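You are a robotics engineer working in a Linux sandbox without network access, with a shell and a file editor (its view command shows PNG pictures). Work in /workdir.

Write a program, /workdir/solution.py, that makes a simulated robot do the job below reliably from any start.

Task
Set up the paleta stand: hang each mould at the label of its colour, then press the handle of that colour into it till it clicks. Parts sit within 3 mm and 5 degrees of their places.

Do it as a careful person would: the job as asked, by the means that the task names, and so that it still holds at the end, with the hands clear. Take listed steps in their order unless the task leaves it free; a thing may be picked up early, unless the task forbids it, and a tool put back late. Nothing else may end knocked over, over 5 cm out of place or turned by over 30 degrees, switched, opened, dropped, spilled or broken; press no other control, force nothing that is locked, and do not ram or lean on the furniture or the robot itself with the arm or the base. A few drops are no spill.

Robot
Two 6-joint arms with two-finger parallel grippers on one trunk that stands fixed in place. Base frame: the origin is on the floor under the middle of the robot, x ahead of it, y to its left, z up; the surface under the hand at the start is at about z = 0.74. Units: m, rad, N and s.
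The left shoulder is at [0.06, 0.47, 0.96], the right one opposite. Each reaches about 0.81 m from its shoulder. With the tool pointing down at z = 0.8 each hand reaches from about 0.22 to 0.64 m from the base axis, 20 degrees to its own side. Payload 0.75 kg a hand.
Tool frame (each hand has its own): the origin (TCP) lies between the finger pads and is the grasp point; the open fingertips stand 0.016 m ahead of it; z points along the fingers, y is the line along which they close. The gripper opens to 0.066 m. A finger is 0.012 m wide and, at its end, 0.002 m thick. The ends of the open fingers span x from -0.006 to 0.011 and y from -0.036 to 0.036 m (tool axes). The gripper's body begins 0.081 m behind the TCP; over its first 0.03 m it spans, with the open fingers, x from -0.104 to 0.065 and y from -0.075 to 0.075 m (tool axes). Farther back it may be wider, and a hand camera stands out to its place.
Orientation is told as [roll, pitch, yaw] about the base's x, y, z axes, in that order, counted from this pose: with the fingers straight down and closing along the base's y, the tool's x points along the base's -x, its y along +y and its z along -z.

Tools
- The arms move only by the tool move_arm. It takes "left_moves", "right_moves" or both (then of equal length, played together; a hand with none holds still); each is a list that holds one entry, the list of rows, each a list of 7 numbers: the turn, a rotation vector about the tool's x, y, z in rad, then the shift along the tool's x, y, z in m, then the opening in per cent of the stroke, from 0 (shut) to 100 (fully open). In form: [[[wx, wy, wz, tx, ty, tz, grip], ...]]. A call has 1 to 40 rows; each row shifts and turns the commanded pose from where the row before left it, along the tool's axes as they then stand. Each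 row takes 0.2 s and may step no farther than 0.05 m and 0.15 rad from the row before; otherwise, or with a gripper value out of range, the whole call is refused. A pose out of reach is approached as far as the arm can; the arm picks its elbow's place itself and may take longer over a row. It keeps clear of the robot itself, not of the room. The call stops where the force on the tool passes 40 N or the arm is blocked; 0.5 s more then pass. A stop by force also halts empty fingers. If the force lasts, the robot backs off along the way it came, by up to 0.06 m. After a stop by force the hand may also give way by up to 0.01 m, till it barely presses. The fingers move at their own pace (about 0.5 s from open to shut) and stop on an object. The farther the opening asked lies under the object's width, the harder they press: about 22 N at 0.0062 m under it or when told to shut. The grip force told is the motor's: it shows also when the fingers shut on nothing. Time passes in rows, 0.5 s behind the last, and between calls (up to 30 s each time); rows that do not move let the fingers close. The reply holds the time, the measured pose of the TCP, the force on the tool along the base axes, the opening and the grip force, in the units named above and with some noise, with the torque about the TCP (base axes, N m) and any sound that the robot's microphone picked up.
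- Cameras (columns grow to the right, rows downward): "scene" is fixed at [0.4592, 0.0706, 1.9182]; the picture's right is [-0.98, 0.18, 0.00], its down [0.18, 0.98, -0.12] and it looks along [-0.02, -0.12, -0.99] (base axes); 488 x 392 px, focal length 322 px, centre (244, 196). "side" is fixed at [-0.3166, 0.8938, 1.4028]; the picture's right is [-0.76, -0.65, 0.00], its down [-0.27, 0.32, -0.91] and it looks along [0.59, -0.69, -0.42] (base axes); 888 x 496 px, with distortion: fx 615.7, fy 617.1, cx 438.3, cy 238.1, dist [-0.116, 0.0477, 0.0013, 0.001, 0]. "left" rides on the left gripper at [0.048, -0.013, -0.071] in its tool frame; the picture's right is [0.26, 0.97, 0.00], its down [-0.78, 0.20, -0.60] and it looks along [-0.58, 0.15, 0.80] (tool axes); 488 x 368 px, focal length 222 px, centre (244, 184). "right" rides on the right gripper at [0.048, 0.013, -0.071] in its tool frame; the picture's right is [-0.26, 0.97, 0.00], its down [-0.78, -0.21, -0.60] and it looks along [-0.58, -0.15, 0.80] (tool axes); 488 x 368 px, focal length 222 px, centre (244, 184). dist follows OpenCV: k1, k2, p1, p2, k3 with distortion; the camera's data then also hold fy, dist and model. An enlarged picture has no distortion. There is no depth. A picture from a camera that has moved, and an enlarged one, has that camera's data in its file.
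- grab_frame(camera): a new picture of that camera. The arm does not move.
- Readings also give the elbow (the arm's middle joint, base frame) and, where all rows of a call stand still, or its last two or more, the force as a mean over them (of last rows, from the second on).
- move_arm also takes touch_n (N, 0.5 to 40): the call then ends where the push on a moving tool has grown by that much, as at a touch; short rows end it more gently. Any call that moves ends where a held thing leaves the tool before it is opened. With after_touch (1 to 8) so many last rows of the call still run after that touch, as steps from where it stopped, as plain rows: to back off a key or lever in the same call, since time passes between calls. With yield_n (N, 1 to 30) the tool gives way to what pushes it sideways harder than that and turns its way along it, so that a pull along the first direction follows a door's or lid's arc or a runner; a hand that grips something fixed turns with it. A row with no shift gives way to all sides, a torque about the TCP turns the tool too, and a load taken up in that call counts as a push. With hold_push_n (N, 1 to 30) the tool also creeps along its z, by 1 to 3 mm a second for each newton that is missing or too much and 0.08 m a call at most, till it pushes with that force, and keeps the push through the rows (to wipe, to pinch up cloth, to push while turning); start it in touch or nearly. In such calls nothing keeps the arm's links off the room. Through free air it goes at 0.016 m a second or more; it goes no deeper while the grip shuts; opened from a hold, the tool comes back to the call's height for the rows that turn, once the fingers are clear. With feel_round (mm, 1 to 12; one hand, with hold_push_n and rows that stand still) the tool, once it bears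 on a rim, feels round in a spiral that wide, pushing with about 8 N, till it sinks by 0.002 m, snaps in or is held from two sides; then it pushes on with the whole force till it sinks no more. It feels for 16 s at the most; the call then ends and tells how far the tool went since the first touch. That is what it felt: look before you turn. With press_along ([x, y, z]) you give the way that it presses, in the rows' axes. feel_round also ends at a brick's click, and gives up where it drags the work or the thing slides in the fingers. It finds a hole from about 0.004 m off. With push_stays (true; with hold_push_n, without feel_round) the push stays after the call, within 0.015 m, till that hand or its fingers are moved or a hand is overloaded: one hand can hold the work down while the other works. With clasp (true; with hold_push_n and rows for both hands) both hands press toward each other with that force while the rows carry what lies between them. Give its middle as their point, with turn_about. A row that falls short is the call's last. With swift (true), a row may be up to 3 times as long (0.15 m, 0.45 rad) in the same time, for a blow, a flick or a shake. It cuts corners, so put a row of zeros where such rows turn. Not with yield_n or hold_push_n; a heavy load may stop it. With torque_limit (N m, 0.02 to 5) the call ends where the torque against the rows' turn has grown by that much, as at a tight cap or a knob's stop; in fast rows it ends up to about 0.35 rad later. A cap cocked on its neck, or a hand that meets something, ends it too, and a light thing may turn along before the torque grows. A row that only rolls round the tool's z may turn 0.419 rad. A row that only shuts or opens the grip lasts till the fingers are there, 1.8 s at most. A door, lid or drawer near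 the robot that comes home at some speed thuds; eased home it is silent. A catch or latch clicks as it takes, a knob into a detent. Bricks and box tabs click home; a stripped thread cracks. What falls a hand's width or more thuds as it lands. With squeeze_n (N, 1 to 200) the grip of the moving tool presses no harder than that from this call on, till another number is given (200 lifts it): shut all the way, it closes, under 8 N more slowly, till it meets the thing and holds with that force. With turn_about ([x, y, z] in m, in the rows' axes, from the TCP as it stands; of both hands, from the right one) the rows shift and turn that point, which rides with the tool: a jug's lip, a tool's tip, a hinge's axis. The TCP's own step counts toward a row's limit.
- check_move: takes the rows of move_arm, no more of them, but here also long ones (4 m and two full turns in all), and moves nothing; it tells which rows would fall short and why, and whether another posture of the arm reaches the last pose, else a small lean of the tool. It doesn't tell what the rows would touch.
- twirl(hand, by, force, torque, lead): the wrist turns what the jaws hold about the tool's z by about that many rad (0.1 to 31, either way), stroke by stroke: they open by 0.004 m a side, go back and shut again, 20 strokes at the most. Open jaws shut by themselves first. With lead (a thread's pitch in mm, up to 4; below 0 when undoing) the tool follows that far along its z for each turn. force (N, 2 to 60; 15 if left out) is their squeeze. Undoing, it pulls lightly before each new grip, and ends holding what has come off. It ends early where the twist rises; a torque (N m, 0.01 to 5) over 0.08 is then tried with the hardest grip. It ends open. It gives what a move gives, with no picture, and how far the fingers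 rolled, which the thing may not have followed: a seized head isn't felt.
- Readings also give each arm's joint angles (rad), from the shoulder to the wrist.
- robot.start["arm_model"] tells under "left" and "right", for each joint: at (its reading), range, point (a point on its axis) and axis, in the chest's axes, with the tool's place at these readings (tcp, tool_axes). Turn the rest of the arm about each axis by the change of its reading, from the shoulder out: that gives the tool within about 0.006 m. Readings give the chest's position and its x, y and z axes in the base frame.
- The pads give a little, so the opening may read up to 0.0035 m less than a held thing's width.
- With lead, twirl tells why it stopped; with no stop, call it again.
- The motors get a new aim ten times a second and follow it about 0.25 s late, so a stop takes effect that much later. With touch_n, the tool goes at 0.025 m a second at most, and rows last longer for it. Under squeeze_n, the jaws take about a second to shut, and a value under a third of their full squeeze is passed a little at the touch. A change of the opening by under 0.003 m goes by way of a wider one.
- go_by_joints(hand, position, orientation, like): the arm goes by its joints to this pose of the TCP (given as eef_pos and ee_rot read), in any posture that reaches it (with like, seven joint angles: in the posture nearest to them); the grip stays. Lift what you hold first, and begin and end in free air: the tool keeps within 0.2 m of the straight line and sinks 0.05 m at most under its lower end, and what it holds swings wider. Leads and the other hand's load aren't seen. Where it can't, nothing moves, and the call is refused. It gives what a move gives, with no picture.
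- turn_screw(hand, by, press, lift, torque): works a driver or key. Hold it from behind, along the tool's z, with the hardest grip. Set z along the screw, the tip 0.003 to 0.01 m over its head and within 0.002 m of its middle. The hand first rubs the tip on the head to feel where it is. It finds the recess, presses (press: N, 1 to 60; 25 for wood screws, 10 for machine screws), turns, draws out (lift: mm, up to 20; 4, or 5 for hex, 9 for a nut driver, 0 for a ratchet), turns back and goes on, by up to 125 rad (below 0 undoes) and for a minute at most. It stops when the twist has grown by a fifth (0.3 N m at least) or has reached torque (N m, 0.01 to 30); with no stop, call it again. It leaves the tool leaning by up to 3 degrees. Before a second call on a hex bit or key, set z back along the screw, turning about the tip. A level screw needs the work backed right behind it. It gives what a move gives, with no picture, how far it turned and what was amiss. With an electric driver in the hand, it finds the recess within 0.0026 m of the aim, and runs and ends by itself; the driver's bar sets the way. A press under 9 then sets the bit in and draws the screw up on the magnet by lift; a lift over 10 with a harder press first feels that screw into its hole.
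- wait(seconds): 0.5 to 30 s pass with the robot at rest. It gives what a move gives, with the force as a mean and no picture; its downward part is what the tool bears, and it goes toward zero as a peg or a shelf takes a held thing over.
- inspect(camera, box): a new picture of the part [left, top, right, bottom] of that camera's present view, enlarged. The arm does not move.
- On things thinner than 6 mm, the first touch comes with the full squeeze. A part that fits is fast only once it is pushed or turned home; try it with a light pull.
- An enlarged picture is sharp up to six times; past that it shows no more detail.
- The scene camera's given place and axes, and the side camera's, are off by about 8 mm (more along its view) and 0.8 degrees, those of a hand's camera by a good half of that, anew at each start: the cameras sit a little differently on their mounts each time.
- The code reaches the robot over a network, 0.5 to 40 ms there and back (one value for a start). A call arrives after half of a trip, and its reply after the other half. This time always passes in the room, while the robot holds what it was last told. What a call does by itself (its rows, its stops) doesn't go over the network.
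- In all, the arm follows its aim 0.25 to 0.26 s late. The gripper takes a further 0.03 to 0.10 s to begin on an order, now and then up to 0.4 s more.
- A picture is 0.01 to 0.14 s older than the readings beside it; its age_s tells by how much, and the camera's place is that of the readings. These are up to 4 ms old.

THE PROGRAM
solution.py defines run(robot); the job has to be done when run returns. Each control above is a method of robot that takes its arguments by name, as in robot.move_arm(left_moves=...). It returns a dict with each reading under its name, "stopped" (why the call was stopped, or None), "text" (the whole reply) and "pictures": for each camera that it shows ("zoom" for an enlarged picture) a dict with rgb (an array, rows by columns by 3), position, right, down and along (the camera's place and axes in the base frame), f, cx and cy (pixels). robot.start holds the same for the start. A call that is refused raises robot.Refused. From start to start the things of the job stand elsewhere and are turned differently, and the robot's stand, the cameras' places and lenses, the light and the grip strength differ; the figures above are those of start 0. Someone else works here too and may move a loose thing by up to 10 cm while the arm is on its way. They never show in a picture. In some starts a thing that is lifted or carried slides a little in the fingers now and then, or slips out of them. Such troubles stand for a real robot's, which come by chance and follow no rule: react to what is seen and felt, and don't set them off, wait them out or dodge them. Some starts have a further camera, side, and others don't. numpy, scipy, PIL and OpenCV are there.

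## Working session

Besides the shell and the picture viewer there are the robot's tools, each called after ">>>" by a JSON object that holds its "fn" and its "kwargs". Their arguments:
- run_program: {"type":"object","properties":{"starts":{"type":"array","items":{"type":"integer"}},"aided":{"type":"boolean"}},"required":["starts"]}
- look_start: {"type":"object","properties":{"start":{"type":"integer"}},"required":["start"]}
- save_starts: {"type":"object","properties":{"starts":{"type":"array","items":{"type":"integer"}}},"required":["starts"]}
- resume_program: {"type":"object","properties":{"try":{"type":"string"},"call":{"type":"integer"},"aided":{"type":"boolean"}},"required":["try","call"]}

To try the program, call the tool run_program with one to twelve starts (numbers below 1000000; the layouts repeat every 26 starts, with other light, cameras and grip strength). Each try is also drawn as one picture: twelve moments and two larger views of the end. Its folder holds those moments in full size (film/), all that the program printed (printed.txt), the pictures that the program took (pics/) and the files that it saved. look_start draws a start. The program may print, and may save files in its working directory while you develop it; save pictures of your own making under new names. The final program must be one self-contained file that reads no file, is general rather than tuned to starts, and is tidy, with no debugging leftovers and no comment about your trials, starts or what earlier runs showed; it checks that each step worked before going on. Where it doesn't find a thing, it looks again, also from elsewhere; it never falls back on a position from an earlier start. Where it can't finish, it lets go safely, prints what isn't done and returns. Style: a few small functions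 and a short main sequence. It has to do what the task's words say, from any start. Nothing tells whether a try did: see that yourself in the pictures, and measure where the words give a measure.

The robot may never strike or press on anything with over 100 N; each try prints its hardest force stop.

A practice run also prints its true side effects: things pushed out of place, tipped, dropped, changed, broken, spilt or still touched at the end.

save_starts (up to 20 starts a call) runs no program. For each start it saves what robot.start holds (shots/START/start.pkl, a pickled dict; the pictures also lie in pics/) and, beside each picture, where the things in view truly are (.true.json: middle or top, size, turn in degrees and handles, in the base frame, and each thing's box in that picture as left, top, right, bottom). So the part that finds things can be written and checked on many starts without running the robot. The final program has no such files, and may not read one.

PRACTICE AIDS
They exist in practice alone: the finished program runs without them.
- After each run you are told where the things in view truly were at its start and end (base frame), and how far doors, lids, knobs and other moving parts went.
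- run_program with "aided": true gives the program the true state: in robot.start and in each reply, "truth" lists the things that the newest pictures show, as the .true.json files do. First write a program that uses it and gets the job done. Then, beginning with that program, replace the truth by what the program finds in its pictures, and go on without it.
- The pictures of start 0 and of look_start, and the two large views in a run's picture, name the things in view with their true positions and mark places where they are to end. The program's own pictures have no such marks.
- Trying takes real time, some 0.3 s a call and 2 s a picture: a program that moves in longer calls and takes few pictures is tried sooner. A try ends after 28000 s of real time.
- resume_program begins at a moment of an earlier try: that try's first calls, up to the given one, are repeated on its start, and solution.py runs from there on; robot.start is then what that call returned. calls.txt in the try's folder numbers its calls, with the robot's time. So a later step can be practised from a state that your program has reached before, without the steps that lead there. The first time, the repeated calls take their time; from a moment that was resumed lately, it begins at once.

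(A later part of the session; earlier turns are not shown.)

>>> {"fn": "run_program", "kwargs": {"starts": [3002,3003,3004,3005,3006,3007,3008,3009,3010,3011,3012,3013]}}

```text
start 3002: the program ran to its end; ended at 544 s after 453 calls; force stops 0; side effects: none; picture: runs/053_start3002/film.png
truly, at the start (base frame, m): paleta stand middle [0.553, 0.013, 0.779], turned -86.0 degrees; green paleta mould middle [0.495, 0.3, 0.765], turned -93.0 degrees; pink paleta mould middle [0.502, 0.444, 0.765], turned -93.0 degrees; yellow paleta mould middle [0.492, 0.228, 0.765], turned -93.0 degrees; white paleta mould middle [0.498, 0.372, 0.765], turned -93.0 degrees; green paleta handle middle [0.383, -0.277, 0.758], turned -159.0 degrees; pink paleta handle middle [0.513, -0.449, 0.758], turned -59.0 degrees; yellow paleta handle middle [0.329, -0.203, 0.756], turned -31.0 degrees; white paleta handle middle [0.586, -0.251, 0.816], turned -106.0 degrees; handle holder middle [0.535, -0.284, 0.78], turned -106.0 degrees; mould board middle [0.497, 0.336, 0.748], turned -93.0 degrees
truly, at the end (base frame, m): paleta stand middle [0.553, 0.013, 0.779], turned -86.0 degrees; green paleta mould middle [0.546, 0.117, 0.796], turned 94.0 degrees; pink paleta mould middle [0.551, 0.047, 0.796], turned 94.0 degrees; yellow paleta mould middle [0.556, -0.021, 0.796], turned 95.0 degrees; white paleta mould middle [0.561, -0.091, 0.796], turned 94.0 degrees; green paleta handle middle [0.546, 0.117, 0.831], turned 95.0 degrees; pink paleta handle middle [0.551, 0.047, 0.831], turned -86.0 degrees; yellow paleta handle middle [0.556, -0.021, 0.831], turned -85.0 degrees; white paleta handle middle [0.561, -0.091, 0.831], turned -86.0 degrees
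the white mould is not where it was
there is less room at the green handle than it seemed

start 3003: the program ran to its end; ended at 511 s after 419 calls; force stops 0; side effects: none; picture: runs/053_start3003/film.png
truly, at the start (base frame, m): paleta stand middle [0.551, -0.01, 0.779], turned 92.0 degrees; green paleta mould middle [0.481, 0.3, 0.765], turned -95.0 degrees; pink paleta mould middle [0.492, 0.443, 0.765], turned -95.0 degrees; yellow paleta mould middle [0.475, 0.228, 0.765], turned -95.0 degrees; white paleta mould middle [0.486, 0.371, 0.765], turned -95.0 degrees; green paleta handle middle [0.388, -0.477, 0.758], turned 146.0 degrees; pink paleta handle middle [0.564, -0.449, 0.758], turned 84.0 degrees; yellow paleta handle middle [0.362, -0.374, 0.758], turned 167.0 degrees; white paleta handle middle [0.516, -0.25, 0.816], turned -93.0 degrees; handle holder middle [0.474, -0.293, 0.78], turned -93.0 degrees; mould board middle [0.484, 0.335, 0.748], turned -95.0 degrees
truly, at the end (base frame, m): paleta stand middle [0.551, -0.01, 0.779], turned 92.0 degrees; green paleta mould middle [0.556, -0.115, 0.796], turned 92.0 degrees; pink paleta mould middle [0.553, -0.044, 0.796], turned 93.0 degrees; yellow paleta mould middle [0.55, 0.026, 0.796], turned 92.0 degrees; white paleta mould middle [0.547, 0.095, 0.796], turned 93.0 degrees; green paleta handle middle [0.556, -0.115, 0.831], turned -87.0 degrees; pink paleta handle middle [0.553, -0.044, 0.831], turned 93.0 degrees; yellow paleta handle middle [0.55, 0.026, 0.831], turned -88.0 degrees; white paleta handle middle [0.547, 0.095, 0.831], turned 93.0 degrees

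start 3004: the program ran to its end; ended at 572 s after 477 calls; force stops 0; side effects: none; picture: runs/053_start3004/film.png
truly, at the start (base frame, m): paleta stand middle [0.529, -0.142, 0.779], turned -85.0 degrees; green paleta mould middle [0.517, 0.142, 0.765], turned -92.0 degrees; pink paleta mould middle [0.522, 0.286, 0.765], turned -92.0 degrees; yellow paleta mould middle [0.515, 0.07, 0.765], turned -92.0 degrees; white paleta mould middle [0.52, 0.214, 0.765], turned -92.0 degrees; green paleta handle middle [0.517, -0.571, 0.796], turned -160.0 degrees; pink paleta handle middle [0.603, -0.455, 0.753], turned -121.0 degrees; yellow paleta handle middle [0.378, -0.425, 0.796], turned -59.0 degrees; white paleta handle middle [0.552, -0.352, 0.758], turned 4.0 degrees; handle holder middle [0.486, -0.471, 0.78], turned -65.0 degrees; mould board middle [0.519, 0.178, 0.748], turned -92.0 degrees
truly, at the end (base frame, m): paleta stand middle [0.529, -0.141, 0.779], turned -85.0 degrees; green paleta mould middle [0.519, -0.037, 0.796], turned 96.0 degrees; pink paleta mould middle [0.526, -0.106, 0.796], turned 96.0 degrees; yellow paleta mould middle [0.533, -0.177, 0.796], turned 96.0 degrees; white paleta mould middle [0.54, -0.245, 0.796], turned 96.0 degrees; green paleta handle middle [0.519, -0.037, 0.831], turned -84.0 degrees; pink paleta handle middle [0.526, -0.106, 0.831], turned 96.0 degrees; yellow paleta handle middle [0.533, -0.177, 0.831], turned -85.0 degrees; white paleta handle middle [0.54, -0.245, 0.831], turned 96.0 degrees

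start 3005: the program ran to its end; ended at 531 s after 445 calls; force stops 0; side effects: none; picture: runs/053_start3005/film.png
truly, at the start (base frame, m): paleta stand middle [0.408, -0.116, 0.779], turned -115.0 degrees; green paleta mould middle [0.418, 0.196, 0.765], turned -91.0 degrees; pink paleta mould middle [0.421, 0.339, 0.765], turned -91.0 degrees; yellow paleta mould middle [0.417, 0.124, 0.765], turned -91.0 degrees; white paleta mould middle [0.419, 0.268, 0.765], turned -91.0 degrees; green paleta handle middle [0.338, -0.47, 0.816], turned -93.0 degrees; pink paleta handle middle [0.498, -0.454, 0.756], turned -114.0 degrees; yellow paleta handle middle [0.343, -0.381, 0.816], turned -93.0 degrees; white paleta handle middle [0.546, -0.305, 0.758], turned -18.0 degrees; handle holder middle [0.38, -0.428, 0.78], turned -93.0 degrees; mould board middle [0.419, 0.232, 0.748], turned -91.0 degrees; paleta leaflet middle [0.66, -0.061, 0.873], turned -87.0 degrees
truly, at the end (base frame, m): paleta stand middle [0.408, -0.116, 0.779], turned -115.0 degrees; green paleta mould middle [0.452, -0.02, 0.796], turned 65.0 degrees; pink paleta mould middle [0.423, -0.084, 0.796], turned 65.0 degrees; yellow paleta mould middle [0.393, -0.147, 0.796], turned 65.0 degrees; white paleta mould middle [0.363, -0.21, 0.796], turned -115.0 degrees; green paleta handle middle [0.452, -0.02, 0.831], turned 65.0 degrees; pink paleta handle middle [0.423, -0.084, 0.831], turned -115.0 degrees; yellow paleta handle middle [0.393, -0.147, 0.831], turned 65.0 degrees; white paleta handle middle [0.363, -0.21, 0.831], turned 66.0 degrees; handle holder middle [0.38, -0.428, 0.78], turned -93.0 degrees
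something holds the left hand back
the right arm was stopped: stopped in row 10 (right hand): the held thing left the tool; the commanded pose is now the measured one

start 3006: the program ran to its end; ended at 1366 s after 818 calls; force stops 0; side effects: pop handle white is still touched; picture: runs/053_start3006/film.png
truly, at the start (base frame, m): paleta stand middle [0.546, -0.157, 0.779], turned -88.0 degrees; green paleta mould middle [0.486, 0.142, 0.765], turned -95.0 degrees; pink paleta mould middle [0.498, 0.285, 0.765], turned -95.0 degrees; yellow paleta mould middle [0.48, 0.07, 0.765], turned -95.0 degrees; white paleta mould middle [0.492, 0.213, 0.765], turned -95.0 degrees; green paleta handle middle [0.434, -0.485, 0.816], turned -87.0 degrees; pink paleta handle middle [0.619, -0.517, 0.758], turned 172.0 degrees; yellow paleta handle middle [0.462, -0.281, 0.757], turned 112.0 degrees; white paleta handle middle [0.624, -0.426, 0.753], turned -72.0 degrees; mould board middle [0.489, 0.178, 0.748], turned -95.0 degrees; handle holder middle [0.471, -0.438, 0.78], turned -87.0 degrees
truly, at the end (base frame, m): paleta stand middle [0.546, -0.157, 0.779], turned -88.0 degrees; green paleta mould middle [0.544, -0.051, 0.796], turned 92.0 degrees; pink paleta mould middle [0.546, -0.121, 0.796], turned 92.0 degrees; yellow paleta mould middle [0.548, -0.192, 0.796], turned 92.0 degrees; white paleta mould middle [0.548, -0.262, 0.796], turned 92.0 degrees; green paleta handle middle [0.544, -0.051, 0.831], turned 91.0 degrees; pink paleta handle middle [0.546, -0.121, 0.831], turned -88.0 degrees; yellow paleta handle middle [0.548, -0.192, 0.831], turned 92.0 degrees; white paleta handle middle [0.193, 0.03, 0.075], turned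 78.0 degrees
the right arm was stopped: stopped in row 1 (right hand): the held thing left the tool; the commanded pose is now the measured one
the right arm was stopped: stopped in row 9 (right hand): the held thing left the tool; the commanded pose is now the measured one
the white handle is not to be seen
the white handle is not to be seen
the white handle is not to be seen
the white handle is not to be seen
the white handle is not where it was
the white handle is not to be seen
the white handle is not to be seen
the white handle is not where it was
the white handle is not to be seen
the right hand does not get into place
the fingers missed the white handle
not done: the white handle is not in its place

start 3007: the program ran to its end; ended at 541 s after 431 calls; force stops 0; side effects: none; picture: runs/053_start3007/film.png
truly, at the start (base frame, m): paleta stand middle [0.439, 0.003, 0.779], turned -95.0 degrees; green paleta mould middle [0.405, 0.295, 0.765], turned -91.0 degrees; pink paleta mould middle [0.409, 0.439, 0.765], turned -91.0 degrees; yellow paleta mould middle [0.404, 0.223, 0.765], turned -91.0 degrees; white paleta mould middle [0.407, 0.367, 0.765], turned -91.0 degrees; green paleta handle middle [0.472, -0.574, 0.758], turned -146.0 degrees; pink paleta handle middle [0.555, -0.297, 0.758], turned -24.0 degrees; yellow paleta handle middle [0.331, -0.18, 0.758], turned -152.0 degrees; white paleta handle middle [0.493, -0.283, 0.758], turned -23.0 degrees; handle holder middle [0.375, -0.293, 0.78], turned -79.0 degrees; mould board middle [0.406, 0.331, 0.748], turned -91.0 degrees; paleta leaflet middle [0.672, -0.024, 0.873], turned -104.0 degrees
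truly, at the end (base frame, m): paleta stand middle [0.439, 0.003, 0.779], turned -95.0 degrees; green paleta mould middle [0.447, 0.109, 0.796], turned 85.0 degrees; pink paleta mould middle [0.443, 0.038, 0.796], turned 85.0 degrees; yellow paleta mould middle [0.436, -0.032, 0.796], turned 85.0 degrees; white paleta mould middle [0.431, -0.101, 0.796], turned 85.0 degrees; green paleta handle middle [0.447, 0.109, 0.831], turned 85.0 degrees; pink paleta handle middle [0.443, 0.038, 0.831], turned -94.0 degrees; yellow paleta handle middle [0.436, -0.032, 0.831], turned 85.0 degrees; white paleta handle middle [0.431, -0.101, 0.831], turned 85.0 degrees
the white handle is not where it was

start 3008: the program ran to its end; ended at 842 s after 620 calls; force stops 0; side effects: none; picture: runs/053_start3008/film.png
truly, at the start (base frame, m): paleta stand middle [0.383, -0.163, 0.779], turned -64.0 degrees; green paleta mould middle [0.379, 0.14, 0.765], turned -68.0 degrees; pink paleta mould middle [0.325, 0.274, 0.765], turned -68.0 degrees; yellow paleta mould middle [0.406, 0.073, 0.765], turned -68.0 degrees; white paleta mould middle [0.352, 0.207, 0.765], turned -68.0 degrees; green paleta handle middle [0.291, -0.515, 0.816], turned -95.0 degrees; pink paleta handle middle [0.457, -0.55, 0.756], turned -8.0 degrees; yellow paleta handle middle [0.299, -0.426, 0.816], turned -95.0 degrees; white paleta handle middle [0.449, -0.455, 0.756], turned 136.0 degrees; handle holder middle [0.335, -0.474, 0.78], turned -95.0 degrees; mould board middle [0.366, 0.174, 0.748], turned -68.0 degrees; paleta leaflet middle [0.637, -0.164, 0.873], turned -90.0 degrees
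truly, at the end (base frame, m): paleta stand middle [0.382, -0.163, 0.779], turned -64.0 degrees; green paleta mould middle [0.336, -0.068, 0.796], turned 116.0 degrees; pink paleta mould middle [0.367, -0.131, 0.796], turned 116.0 degrees; yellow paleta mould middle [0.399, -0.195, 0.796], turned 116.0 degrees; white paleta mould middle [0.429, -0.256, 0.796], turned -64.0 degrees; green paleta handle middle [0.336, -0.068, 0.831], turned 116.0 degrees; pink paleta handle middle [0.367, -0.131, 0.831], turned -64.0 degrees; yellow paleta handle middle [0.399, -0.195, 0.831], turned -64.0 degrees; white paleta handle middle [0.429, -0.256, 0.831], turned 116.0 degrees; handle holder middle [0.335, -0.474, 0.78], turned -95.0 degrees; folded blue t-shirt middle [0.393, 0.548, 0.771], turned -89.0 degrees; folded blue t-shirt middle [0.397, 0.541, 0.75], turned -91.0 degrees
the right arm was stopped: stopped in row 9 (right hand): the held thing left the tool; the commanded pose is now the measured one
the right arm was stopped: stopped in row 7 (right hand): the held thing left the tool; the commanded pose is now the measured one
the right arm was stopped: stopped in row 9 (right hand): the held thing left the tool; the commanded pose is now the measured one

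start 3009: the program ran to its end; ended at 548 s after 452 calls; force stops 0; side effects: none; picture: runs/053_start3009/film.png
truly, at the start (base frame, m): paleta stand middle [0.45, 0.013, 0.779], turned -85.0 degrees; green paleta mould middle [0.387, 0.301, 0.765], turned -82.0 degrees; pink paleta mould middle [0.367, 0.444, 0.765], turned -82.0 degrees; yellow paleta mould middle [0.397, 0.23, 0.765], turned -82.0 degrees; white paleta mould middle [0.377, 0.373, 0.765], turned -82.0 degrees; green paleta handle middle [0.269, -0.323, 0.756], turned -131.0 degrees; pink paleta handle middle [0.415, -0.396, 0.796], turned -19.0 degrees; yellow paleta handle middle [0.297, -0.206, 0.796], turned 36.0 degrees; white paleta handle middle [0.496, -0.258, 0.756], turned -57.0 degrees; handle holder middle [0.379, -0.296, 0.78], turned -82.0 degrees; mould board middle [0.382, 0.337, 0.748], turned -82.0 degrees
truly, at the end (base frame, m): paleta stand middle [0.45, 0.013, 0.779], turned -85.0 degrees; green paleta mould middle [0.441, 0.117, 0.796], turned 94.0 degrees; pink paleta mould middle [0.446, 0.048, 0.796], turned 95.0 degrees; yellow paleta mould middle [0.453, -0.021, 0.796], turned 95.0 degrees; white paleta mould middle [0.459, -0.09, 0.796], turned 95.0 degrees; green paleta handle middle [0.441, 0.117, 0.831], turned -86.0 degrees; pink paleta handle middle [0.446, 0.048, 0.831], turned 94.0 degrees; yellow paleta handle middle [0.453, -0.021, 0.831], turned -85.0 degrees; white paleta handle middle [0.459, -0.09, 0.831], turned 95.0 degrees
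the white handle is not where it was

start 3010: the program ran to its end; ended at 526 s after 411 calls; force stops 0; side effects: none; picture: runs/053_start3010/film.png
truly, at the start (base frame, m): paleta stand middle [0.548, -0.041, 0.779], turned -93.0 degrees; green paleta mould middle [0.511, 0.25, 0.765], turned -87.0 degrees; pink paleta mould middle [0.503, 0.394, 0.765], turned -87.0 degrees; yellow paleta mould middle [0.514, 0.178, 0.765], turned -87.0 degrees; white paleta mould middle [0.507, 0.322, 0.765], turned -87.0 degrees; green paleta handle middle [0.442, -0.44, 0.796], turned 109.0 degrees; pink paleta handle middle [0.596, -0.455, 0.764], turned -83.0 degrees; yellow paleta handle middle [0.372, -0.364, 0.758], turned -16.0 degrees; white paleta handle middle [0.573, -0.211, 0.763], turned 168.0 degrees; mould board middle [0.509, 0.286, 0.748], turned -87.0 degrees; handle holder middle [0.514, -0.355, 0.78], turned -85.0 degrees
truly, at the end (base frame, m): paleta stand middle [0.548, -0.041, 0.779], turned -93.0 degrees; green paleta mould middle [0.555, 0.064, 0.796], turned 87.0 degrees; pink paleta mould middle [0.551, -0.005, 0.796], turned 87.0 degrees; yellow paleta mould middle [0.546, -0.075, 0.796], turned 87.0 degrees; white paleta mould middle [0.543, -0.145, 0.796], turned 87.0 degrees; green paleta handle middle [0.555, 0.064, 0.831], turned -93.0 degrees; pink paleta handle middle [0.551, -0.005, 0.831], turned 87.0 degrees; yellow paleta handle middle [0.546, -0.075, 0.831], turned 87.0 degrees; white paleta handle middle [0.543, -0.145, 0.831], turned -93.0 degrees
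the white handle has slid in the fingers

start 3011: the program ran to its end; ended at 479 s after 407 calls; force stops 0; side effects: none; picture: runs/053_start3011/film.png
truly, at the start (base frame, m): paleta stand middle [0.443, -0.167, 0.779], turned -90.0 degrees; green paleta mould middle [0.43, 0.141, 0.765], turned -73.0 degrees; pink paleta mould middle [0.389, 0.279, 0.765], turned -73.0 degrees; yellow paleta mould middle [0.451, 0.072, 0.765], turned -73.0 degrees; white paleta mould middle [0.41, 0.21, 0.765], turned -73.0 degrees; green paleta handle middle [0.258, -0.412, 0.758], turned 28.0 degrees; pink paleta handle middle [0.438, -0.495, 0.816], turned -90.0 degrees; yellow paleta handle middle [0.391, -0.324, 0.77], turned 106.0 degrees; white paleta handle middle [0.525, -0.492, 0.758], turned -160.0 degrees; handle holder middle [0.398, -0.45, 0.78], turned -90.0 degrees; mould board middle [0.42, 0.176, 0.748], turned -73.0 degrees; paleta leaflet middle [0.669, -0.195, 0.873], turned -91.0 degrees
truly, at the end (base frame, m): paleta stand middle [0.443, -0.167, 0.779], turned -90.0 degrees; green paleta mould middle [0.442, -0.062, 0.796], turned 90.0 degrees; pink paleta mould middle [0.443, -0.132, 0.796], turned 91.0 degrees; yellow paleta mould middle [0.444, -0.202, 0.796], turned 90.0 degrees; white paleta mould middle [0.444, -0.272, 0.796], turned 90.0 degrees; green paleta handle middle [0.442, -0.062, 0.831], turned -90.0 degrees; pink paleta handle middle [0.443, -0.132, 0.831], turned -89.0 degrees; yellow paleta handle middle [0.444, -0.202, 0.831], turned 90.0 degrees; white paleta handle middle [0.444, -0.272, 0.831], turned -89.0 degrees; handle holder middle [0.398, -0.45, 0.78], turned -90.0 degrees

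start 3012: the program ran to its end; ended at 638 s after 508 calls; force stops 0; side effects: none; picture: runs/053_start3012/film.png
truly, at the start (base frame, m): paleta stand middle [0.378, -0.145, 0.779], turned -100.0 degrees; green paleta mould middle [0.351, 0.146, 0.765], turned -91.0 degrees; pink paleta mould middle [0.354, 0.29, 0.765], turned -91.0 degrees; yellow paleta mould middle [0.349, 0.074, 0.765], turned -91.0 degrees; white paleta mould middle [0.353, 0.218, 0.765], turned -91.0 degrees; green paleta handle middle [0.416, -0.598, 0.758], turned 66.0 degrees; pink paleta handle middle [0.5, -0.49, 0.758], turned 132.0 degrees; yellow paleta handle middle [0.285, -0.407, 0.816], turned -84.0 degrees; white paleta handle middle [0.474, -0.324, 0.758], turned 8.0 degrees; mould board middle [0.352, 0.182, 0.748], turned -91.0 degrees; handle holder middle [0.33, -0.448, 0.78], turned -84.0 degrees; paleta leaflet middle [0.631, -0.118, 0.873], turned -90.0 degrees
truly, at the end (base frame, m): paleta stand middle [0.378, -0.145, 0.779], turned -100.0 degrees; green paleta mould middle [0.398, -0.041, 0.796], turned 80.0 degrees; pink paleta mould middle [0.385, -0.111, 0.796], turned 80.0 degrees; yellow paleta mould middle [0.371, -0.18, 0.796], turned -100.0 degrees; white paleta mould middle [0.359, -0.249, 0.796], turned -100.0 degrees; green paleta handle middle [0.398, -0.041, 0.831], turned -100.0 degrees; pink paleta handle middle [0.385, -0.111, 0.831], turned 80.0 degrees; yellow paleta handle middle [0.371, -0.18, 0.831], turned -100.0 degrees; white paleta handle middle [0.359, -0.249, 0.831], turned -100.0 degrees; handle holder middle [0.33, -0.448, 0.78], turned -84.0 degrees; folded blue t-shirt middle [0.393, 0.548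, 0.771], turned -89.0 degrees; folded blue t-shirt middle [0.397, 0.541, 0.75], turned -91.0 degrees

start 3013: the program ran to its end; ended at 445 s after 374 calls; force stops 0; side effects: none; picture: runs/053_start3013/film.png
truly, at the start (base frame, m): paleta stand middle [0.444, -0.001, 0.779], turned -110.0 degrees; green paleta mould middle [0.411, 0.287, 0.765], turned -95.0 degrees; pink paleta mould middle [0.424, 0.431, 0.765], turned -95.0 degrees; yellow paleta mould middle [0.405, 0.215, 0.765], turned -95.0 degrees; white paleta mould middle [0.418, 0.359, 0.765], turned -95.0 degrees; green paleta handle middle [0.39, -0.471, 0.758], turned -173.0 degrees; pink paleta handle middle [0.579, -0.324, 0.758], turned -58.0 degrees; yellow paleta handle middle [0.383, -0.246, 0.81], turned -70.0 degrees; white paleta handle middle [0.523, -0.274, 0.758], turned 99.0 degrees; mould board middle [0.415, 0.323, 0.748], turned -95.0 degrees; handle holder middle [0.38, -0.299, 0.78], turned -93.0 degrees
truly, at the end (base frame, m): paleta stand middle [0.444, -0.001, 0.779], turned -110.0 degrees; green paleta mould middle [0.48, 0.098, 0.796], turned 70.0 degrees; pink paleta mould middle [0.457, 0.031, 0.796], turned 70.0 degrees; yellow paleta mould middle [0.432, -0.033, 0.796], turned 70.0 degrees; white paleta mould middle [0.41, -0.1, 0.796], turned 70.0 degrees; green paleta handle middle [0.48, 0.098, 0.831], turned -110.0 degrees; pink paleta handle middle [0.457, 0.031, 0.831], turned -110.0 degrees; yellow paleta handle middle [0.432, -0.033, 0.831], turned -110.0 degrees; white paleta handle middle [0.41, -0.1, 0.831], turned 70.0 degrees
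the right arm finds no free way
```

```bash
cd /workdir; cmp solution.py dev/final_candidate_3.py && echo same; ls runs | tail -20; ls runs/053_start3006; cat runs/053_start3006/printed.txt | tail -40
```

```text
same
051_start2051
052_start1021
052_start2040
052_start2042
052_start2046
052_start2048
052_start2050
053_start3002
053_start3003
053_start3004
053_start3005
053_start3006
053_start3007
053_start3008
053_start3009
053_start3010
053_start3011
053_start3012
053_start3013
999
calls.txt
film
film.png
pics
printed.txt
solution.py
the right arm was stopped: stopped in row 1 (right hand): the held thing left the tool; the commanded pose is now the measured one
the right arm was stopped: stopped in row 9 (right hand): the held thing left the tool; the commanded pose is now the measured one
the white handle is not to be seen
the white handle is not to be seen
the white handle is not to be seen
the white handle is not to be seen
the white handle is not where it was
the white handle is not to be seen
the white handle is not to be seen
the white handle is not where it was
the white handle is not to be seen
the right hand does not get into place
the fingers missed the white handle
not done: the white handle is not in its place
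```

View /workdir/runs/053_start3006/film.png

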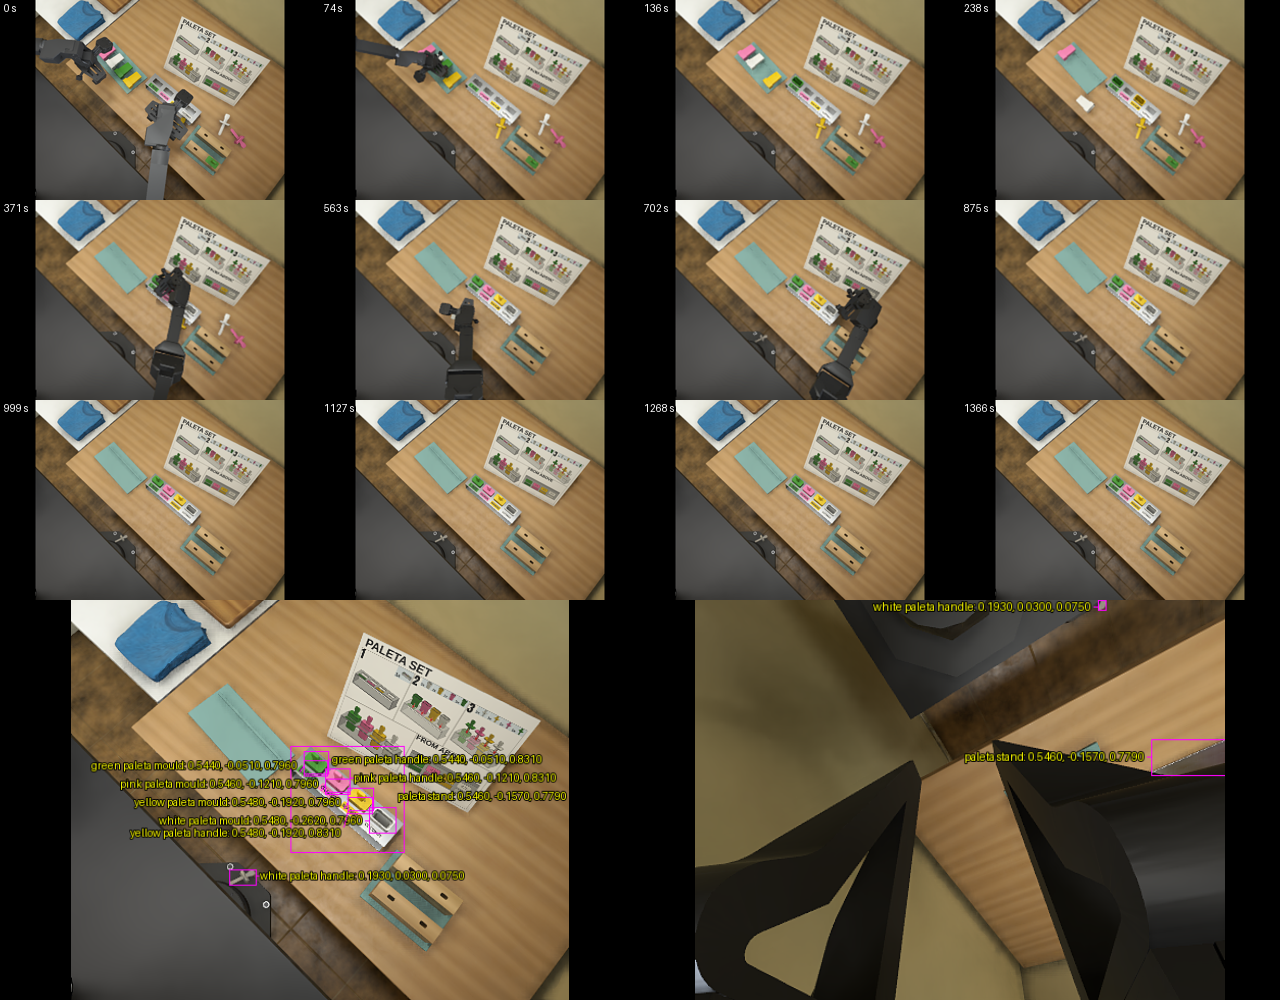

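```bash
cd /workdir; wc -l runs/053_start3006/calls.txt; awk '{print substr($0,1,200)}' runs/053_start3006/calls.txt | grep -n -i "left the tool" ; head -3 runs/053_start3006/calls.txt | cut -c1-300; ls runs/053_start3006/film; ls runs/053_start3006/pics | wc -l
```

```text
818 runs/053_start3006/calls.txt
1 1.1 s go_by_joints
2 4.6 s move_arm
3 5.6 s go_by_joints
00_0s.png
01_74s.png
02_136s.png
03_238s.png
04_371s.png
05_563s.png
06_702s.png
07_875s.png
08_999s.png
09_1127s.png
10_1268s.png
11_1366s.png
704
```

```bash
cd /workdir/dev; cat e_plan.py
```

```text
# ---------------------------------------------------------------- planning

def hand_points():
    """Points on the shut gripper, the way each goes as it opens, and the room each needs."""
    finger = np.vstack([skin(FINGER[0], 7 * MM), skin(FINGER[1], 18 * MM)])
    body = np.vstack([skin(solid, 32 * MM) for solid in GRIPPER_BODY])
    points = np.vstack([finger, finger * [1, -1, 1], body])
    opens = np.outer(np.repeat([0.5, -0.5, 0], [len(finger), len(finger), len(body)]), Y)
    return points, opens, 0.05 * norm(points - FINGERTIP, axis=1)


HAND_POINTS, HAND_OPENS, HAND_ROOM = hand_points()
PART_POINTS = {shape: np.vstack([skin(solid, 12 * MM) for solid in shape.solids]) for shape in (MOULD, HANDLE)}
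WAYS_ROUND = (np.eye(4), turn(Z * np.pi))
BACK, OVER_SEAT, OVER_REST, ARM_RADIUS = 0.04, 0.08, 0.035, 0.047


def distance(points, obstacles, far=0.06):
    """Each point's distance from the nearest obstacle (shape, pose), up to far."""
    flat = points.reshape(-1, 3)
    least, (x, y, z) = np.full(len(flat), far), flat.T.copy()
    for shape, pose in obstacles:
        corners = apply(pose, shape.corners)
        low, high = corners.min(0) - far, corners.max(0) + far
        near = np.flatnonzero((z < high[2]) & (x > low[0]) & (x < high[0]) & (y > low[1]) & (y < high[1]))
        if len(near):
            least[near] = np.minimum(least[near], shape.distance(apply(inv(pose), flat[near])))
    return least.reshape(points.shape[:-1])


def room(arm, joints, opening, obstacles, far, load=np.zeros((0, 3))):
    """How far the hand, the forearm and a load (points in the tool's frame) stay clear, for each row of joints."""
    frames = arm.frames(joints)
    elbow, wrist, tool = frames[2][:, None, :3, 3], frames[3][:, None, :3, 3], frames[-1]
    spine = np.concatenate([wrist + (elbow - wrist) * np.arange(0, 1, 0.12)[:, None],
                            wrist + tool[:, None, :3, 2] * [[0.03], [0.06]]], axis=1)
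    hand = apply(tool, HAND_POINTS + HAND_OPENS * np.reshape(opening, (-1, 1, 1)))
    return np.min([(distance(points, obstacles, far + np.max(size)) - size).min(1, initial=far)
                   for points, size in ((hand, HAND_ROOM), (spine, ARM_RADIUS), (apply(tool, load), 0))], 0)


Grasps = collections.namedtuple("Grasps", "poses widths marks")


def grasps(shape, pinches):
    """Tool poses in a part's frame that pinch it, with the width between the fingers and a mark for each."""
    rows = []
    for point, across, width, mark, bites in pinches:
        ahead = Z if across is not Z else X
        for angle, flip, bite in itertools.product(rad(np.arange(-180, 180, 7.5)), (1, -1), bites):
            along = -ahead * np.cos(angle) + np.cross(across, ahead) * np.sin(angle)
            pose = frame(np.cross(flip * across, along), flip * across, along, np.array(point) * MM)
            rows.append((pose @ shift(*(Z * bite * MM - FINGERTIP)), width * MM, mark + 0.25 * min(bite, 9)))
    poses, widths, marks = map(np.array, zip(*rows))
    hand = HAND_POINTS + HAND_OPENS * np.minimum(widths + 10 * MM, OPEN)[:, None, None]
    backed = np.array([apply(poses @ shift(0, 0, -back), hand) for back in (0, 0.012, 0.025)])
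    free = (distance(backed, [(shape, np.eye(4))], 0.01) - HAND_ROOM / 2).min((0, 2)) > 1.5 * MM
    return Grasps(poses[free], widths[free], marks[free])


GRASPS = {
    MOULD: grasps(MOULD, [((0, 0, -11), X, 56, 0, (0, 3, 6, 9)), ((0, 0, -11), Y, 31, 0, (6,)),
                          ((15, 0, -11), Y, 31, 0, (6,)), ((-15, 0, -11), Y, 31, 0, (6,)),
                          ((0, 0, -50), X, 46, -1, (3,)), ((0, 0, -50), Y, 21, -1, (3,))]),
    HANDLE: grasps(HANDLE, [((0, 0, 36), X, 24, 0, (3, 5, 7, 10)), ((0, 0, 35), Y, 9.4, 0, (5, 10)),
                            ((0, 0, -26), X, 14, -1.5, (3, 6)), ((0, 0, -26), Y, 4.3, -2, (6,)),
                            ((0, 0, -48), X, 14, -3, (3,)), ((0, 0, -48), Y, 4.3, -3.5, (6,)),
                            ((0, 0, 0), X, 56, -2.5, (3,)), ((0, 0, 0), Y, 31, -3, (3,)),
                            ((19, 0, -1.5), Z, 9, -3, (4,)), ((-19, 0, -1.5), Z, 9, -3, (4,)),
                            *(((0, 0, z), apply(turn(Z * rad(skew)), X), width, -5, (5,))
                              for z, width in ((36, 24), (-26, 14), (-44, 14)) for skew in (-22, 22))]),
}


def lying(shape, axis, degrees):
    """The shape's pose when it lies on the table under the origin, tipped about its x or y axis."""
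    pose = turn(axis * rad(degrees))
    return shift(*-apply(pose, shape.centre)[:2], TABLE - apply(pose, shape.corners)[:, 2].min()) @ pose


RESTS = {MOULD: [lying(MOULD, X, 83.8), lying(MOULD, Y, 84)],
         HANDLE: [lying(HANDLE, X, 105), lying(HANDLE, Y, 111), lying(HANDLE, Y, 68)]}


def way_out(part, obstacles):
    """The shift, as steep as may be, that takes a part clear of all else without rubbing on it."""
    points = apply(part.pose, PART_POINTS[part.shape])
    best, lengths = (-np.inf, Z * 0.1), np.arange(0, 0.121, 0.005)
    in_a_hole = part.pose[2, 2] > 0.9 and distance(points, obstacles).min() < -7 * MM
    for rise, bearing in [(90, 0), *itertools.product(() if in_a_hole else (70, 45, 20), range(0, 360, 30))]:
        way = apply(turn(Z * rad(bearing)) @ turn(-Y * rad(rise)), X)
        moved = points + way * lengths[:, None, None]
        clear = distance(moved, obstacles).min(1)
        free = distance(moved + Z * 0.06, obstacles).min(1) > 0.012
        for end in np.flatnonzero((clear > 0.012) & free & (lengths >= OVER_REST))[:1]:
            rubbing = np.minimum(clear[:end] - np.minimum(clear[0], 0) - 0.1 * lengths[:end], 0).min()
            best = max(best, (rubbing + rise * 0.07 * MM, way * lengths[end]), key=lambda item: item[0])
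    return best[1]


def reach(arm, tools, lift):
    """A mark for how easily the arm comes along its fingers to each tool pose and shifts it by lift; and the joints."""
    joints = arm.solve(np.stack([tools @ shift(0, 0, -BACK), tools @ shift(0, 0, -BACK / 2), tools,
                                 shift(*lift / 2) @ tools, shift(*lift) @ tools], axis=1))
    with np.errstate(invalid="ignore"):
        wrist, out, elbow = (value.min(2) for value in (abs(joints[..., 4]), outreach(joints), arm.elbow_room(joints)))
        spare = np.minimum(joints - LIMITS[0] - [0, 0, 0.2, 0, 0, 0], LIMITS[1] - joints).min((2, 3))
        marks = 8 * np.minimum(wrist - 0.5, 0) + 12 * np.minimum(spare - 0.25, 0) + 100 * np.minimum(spare - 0.045, 0)
        marks += 20 * np.minimum(out - 0.2, 0) + 200 * (elbow - ELBOW_ROOM)
        smooth = (wrist > 0.25) & (abs(np.diff(joints, axis=2)).max((2, 3)) < 0.7)
        marks[~(smooth & (spare > 0) & (out > LEAST_OUTREACH) & (elbow > ELBOW_ROOM / 2))] = -np.inf
    bend, each = marks.argmax(0), np.arange(len(tools))
    return marks[bend, each], joints[bend, each]


def rate(arm, tools, openings, lift, obstacles, marks=0):
    """Adds to the marks how safely the arm works at each of these tool poses (-inf: not at all)."""
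    marks, clear = marks + np.zeros(len(tools)), np.full(len(tools), 5.0)
    able = np.flatnonzero(np.isfinite(marks))
    ease, joints = reach(arm, tools[able], lift)
    marks[able] += ease
    for stroke in (2, 0, 1, 3, 4):
        left = np.isfinite(ease) & (clear[able] > -1.5)
        if left.any():
            k = able[left]
            clear[k] = np.minimum(clear[k], room(arm, joints[left, stroke], openings[k].clip(0, OPEN), obstacles, 5 * MM) / MM)
    return np.where(clear > -1.5, marks + 0.7 * (clear - 5) + 4 * np.minimum(clear - 1.5, 0), -np.inf)


def sight_mark(arm, tools, upward=0):
    """The camera sees best when it looks down; looking upward may cost more."""
    angle = np.arccos(-(tools @ arm.mount)[:, 2, 2].clip(-1, 1))
    return -3 * np.maximum(angle - 0.9, 0) - upward * np.maximum(angle - 1.6, 0)


def rate_pick(arm, part, held, obstacles):
    tools = part.pose @ held.poses
    return rate(arm, tools, held.widths + 9 * MM, way_out(part, obstacles), obstacles, sight_mark(arm, tools) / 2)


def rate_seat(arm, world, part, held):
    """The marks of these grasps for putting the part on its seat, one way round and the other."""
    by_top = apply(held.poses, FINGERTIP)[:, 2] > (-0.025 if part.shape is MOULD else 0.015)
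    marks = []
    for way in WAYS_ROUND:
        tools = world.seat(part) @ way @ held.poses
        own = np.where(by_top, held.marks - np.arccos(-tools[:, 2, 2].clip(-1, 1)) + sight_mark(arm, tools, 15), -np.inf)
        marks.append(rate(arm, tools, held.widths + 6 * MM, Z * OVER_SEAT, world.obstacles(part), own))
    return np.array(marks)


def rest_places(world, part, stances, around, count=12000):
    """Free places to lay a part down, anywhere or near a given one, and the number of the stance in each."""
    spots = world.chance.uniform([world.front, -0.6, -np.pi], [0.7, 0.45, np.pi], (count, 3))
    if around is not None:
        spots[::3, :2] = world.chance.normal(around[:2, 3], 0.04, spots[::3, :2].shape)
    numbers = world.chance.integers(len(stances), size=count)
    places = spin(2, spots[:, 2]) @ stances[numbers]
    places[:, :2, 3] += spots[:, :2]
    points = apply(places, PART_POINTS[part.shape][::4])
    points[..., 2] = TABLE + 0.015
    free = (distance(points, world.obstacles(part)[1:], 0.02).min(1) > 0.018) & world.on_table(points, 0.025).all(1)
    return places[free], numbers[free]


def off_table(held, stances):
    """For each stance and grasp, whether the hand stays off the table."""
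    hands = apply(stances[:, None] @ held.poses, HAND_POINTS + HAND_OPENS * held.widths[:, None, None])
    return (hands[..., 2] - HAND_ROOM).min(2) > TABLE - 2 * MM


def both_ways(stances):
    return np.array([stance @ way for stance in stances for way in WAYS_ROUND])


def tilted_rests(shape, held):
    """The lowest stances in which a part in an awkward grasp can be put on the table, to tip over by itself."""
    stances = both_ways([lying(shape, axis, degrees) for axis in (X, Y) for degrees in range(0, 181, 10)])
    free = off_table(held, shift(0, 0, -4 * MM) @ stances)[:, 0]
    return stances[np.argsort(apply(stances, shape.centre)[:, 2] - free)[:3]]


def draw_grasps(world, held, marks, stances, numbers):
    """For each of these stances (by number) a grasp that keeps the hand off the table, drawn by its mark."""
    odds = np.exp(marks / 3) * off_table(held, stances) + 1e-30
    drawn = np.zeros(len(numbers), int)
    for number, row in enumerate(odds):
        drawn[numbers == number] = world.chance.choice(len(row), (numbers == number).sum(), p=row / row.sum())
    return drawn, np.where(odds[numbers, drawn] > 2e-30, marks[drawn], -np.inf)


def best_rest(arm, world, part, held, marks, stances):
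    """Where the arm best lays the part down, to be taken from there to its seat: mark, grasp's number, place."""
    usual, obstacles, best = GRASPS[part.shape], world.obstacles(part), (-np.inf, 0, None)
    direct = [(other, rate_seat(other, world, part, usual).max(0)) for other in world.arms]
    by_another_rest = [(other, onward.max() + usual.marks - 15 - 4 * part.picks * (other is arm)) for other, onward in direct]
    for effort in range(12):
        places, numbers = rest_places(world, part, stances, best[2] if best[0] > -30 else None)
        k, total = draw_grasps(world, held, marks, stances, numbers)
        total = rate(arm, places @ held.poses[k], held.widths[k] + 6 * MM, Z * OVER_REST, obstacles, total)
        after = -40 - 20 * norm(places[:, :2, 3] - [0.4, 0], axis=1)
        for other, onward in 2 * direct + by_another_rest:
            j, then = draw_grasps(world, usual, onward, stances, numbers)
            then[total + then < best[0]] = -np.inf
            tools = places @ usual.poses[j]
            then = np.where(np.isfinite(total), then + sight_mark(other, tools) / 2, -np.inf)
            after = np.maximum(after, rate(other, tools, usual.widths[j] + 9 * MM, Z * OVER_REST, obstacles, then))
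        n = (total + after).argmax()
        best = max(best, (total[n] + after[n], k[n], places[n]), key=lambda item: item[0])
        if best[0] > marks.max() - 2 * effort:
            break
    return best


Plan = collections.namedtuple("Plan", "mark arm grasp width rest pick_mark")


def plan(world, part, direct=True):
    """The best way to take the part toward its seat: straight there, or by a place where it is laid down."""
    usual, plans = GRASPS[part.shape], []
    tools = part.pose @ usual.poses
    tried = sum((tools[:, :3, 2] @ tool[:3, 2] > 0.96) & (norm((tools - tool)[:, :3, 3], axis=1) < 0.02) for tool in part.vain_grasps)
    picks = {arm: rate_pick(arm, part, usual, world.obstacles(part)) - 3 * tried for arm in world.arms}
    for arm, marks in picks.items():
        total = marks + rate_seat(arm, world, part, usual).max(0) - (0 if direct else np.inf)
        k = total.argmax()
        plans.append(Plan(total[k], arm, usual.poses[k], usual.widths[k], None, marks[k]))
    for arm, marks in sorted(picks.items(), key=lambda item: -item[1].max()):
        if marks.max() - 5 > max(way.mark for way in plans):
            mark, k, rest = best_rest(arm, world, part, usual, marks + usual.marks, both_ways(RESTS[part.shape]))
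            plans.append(Plan(mark - 6, arm, usual.poses[k], usual.widths[k], rest, marks[k]))
    return max(plans, key=lambda way: way.mark)
```

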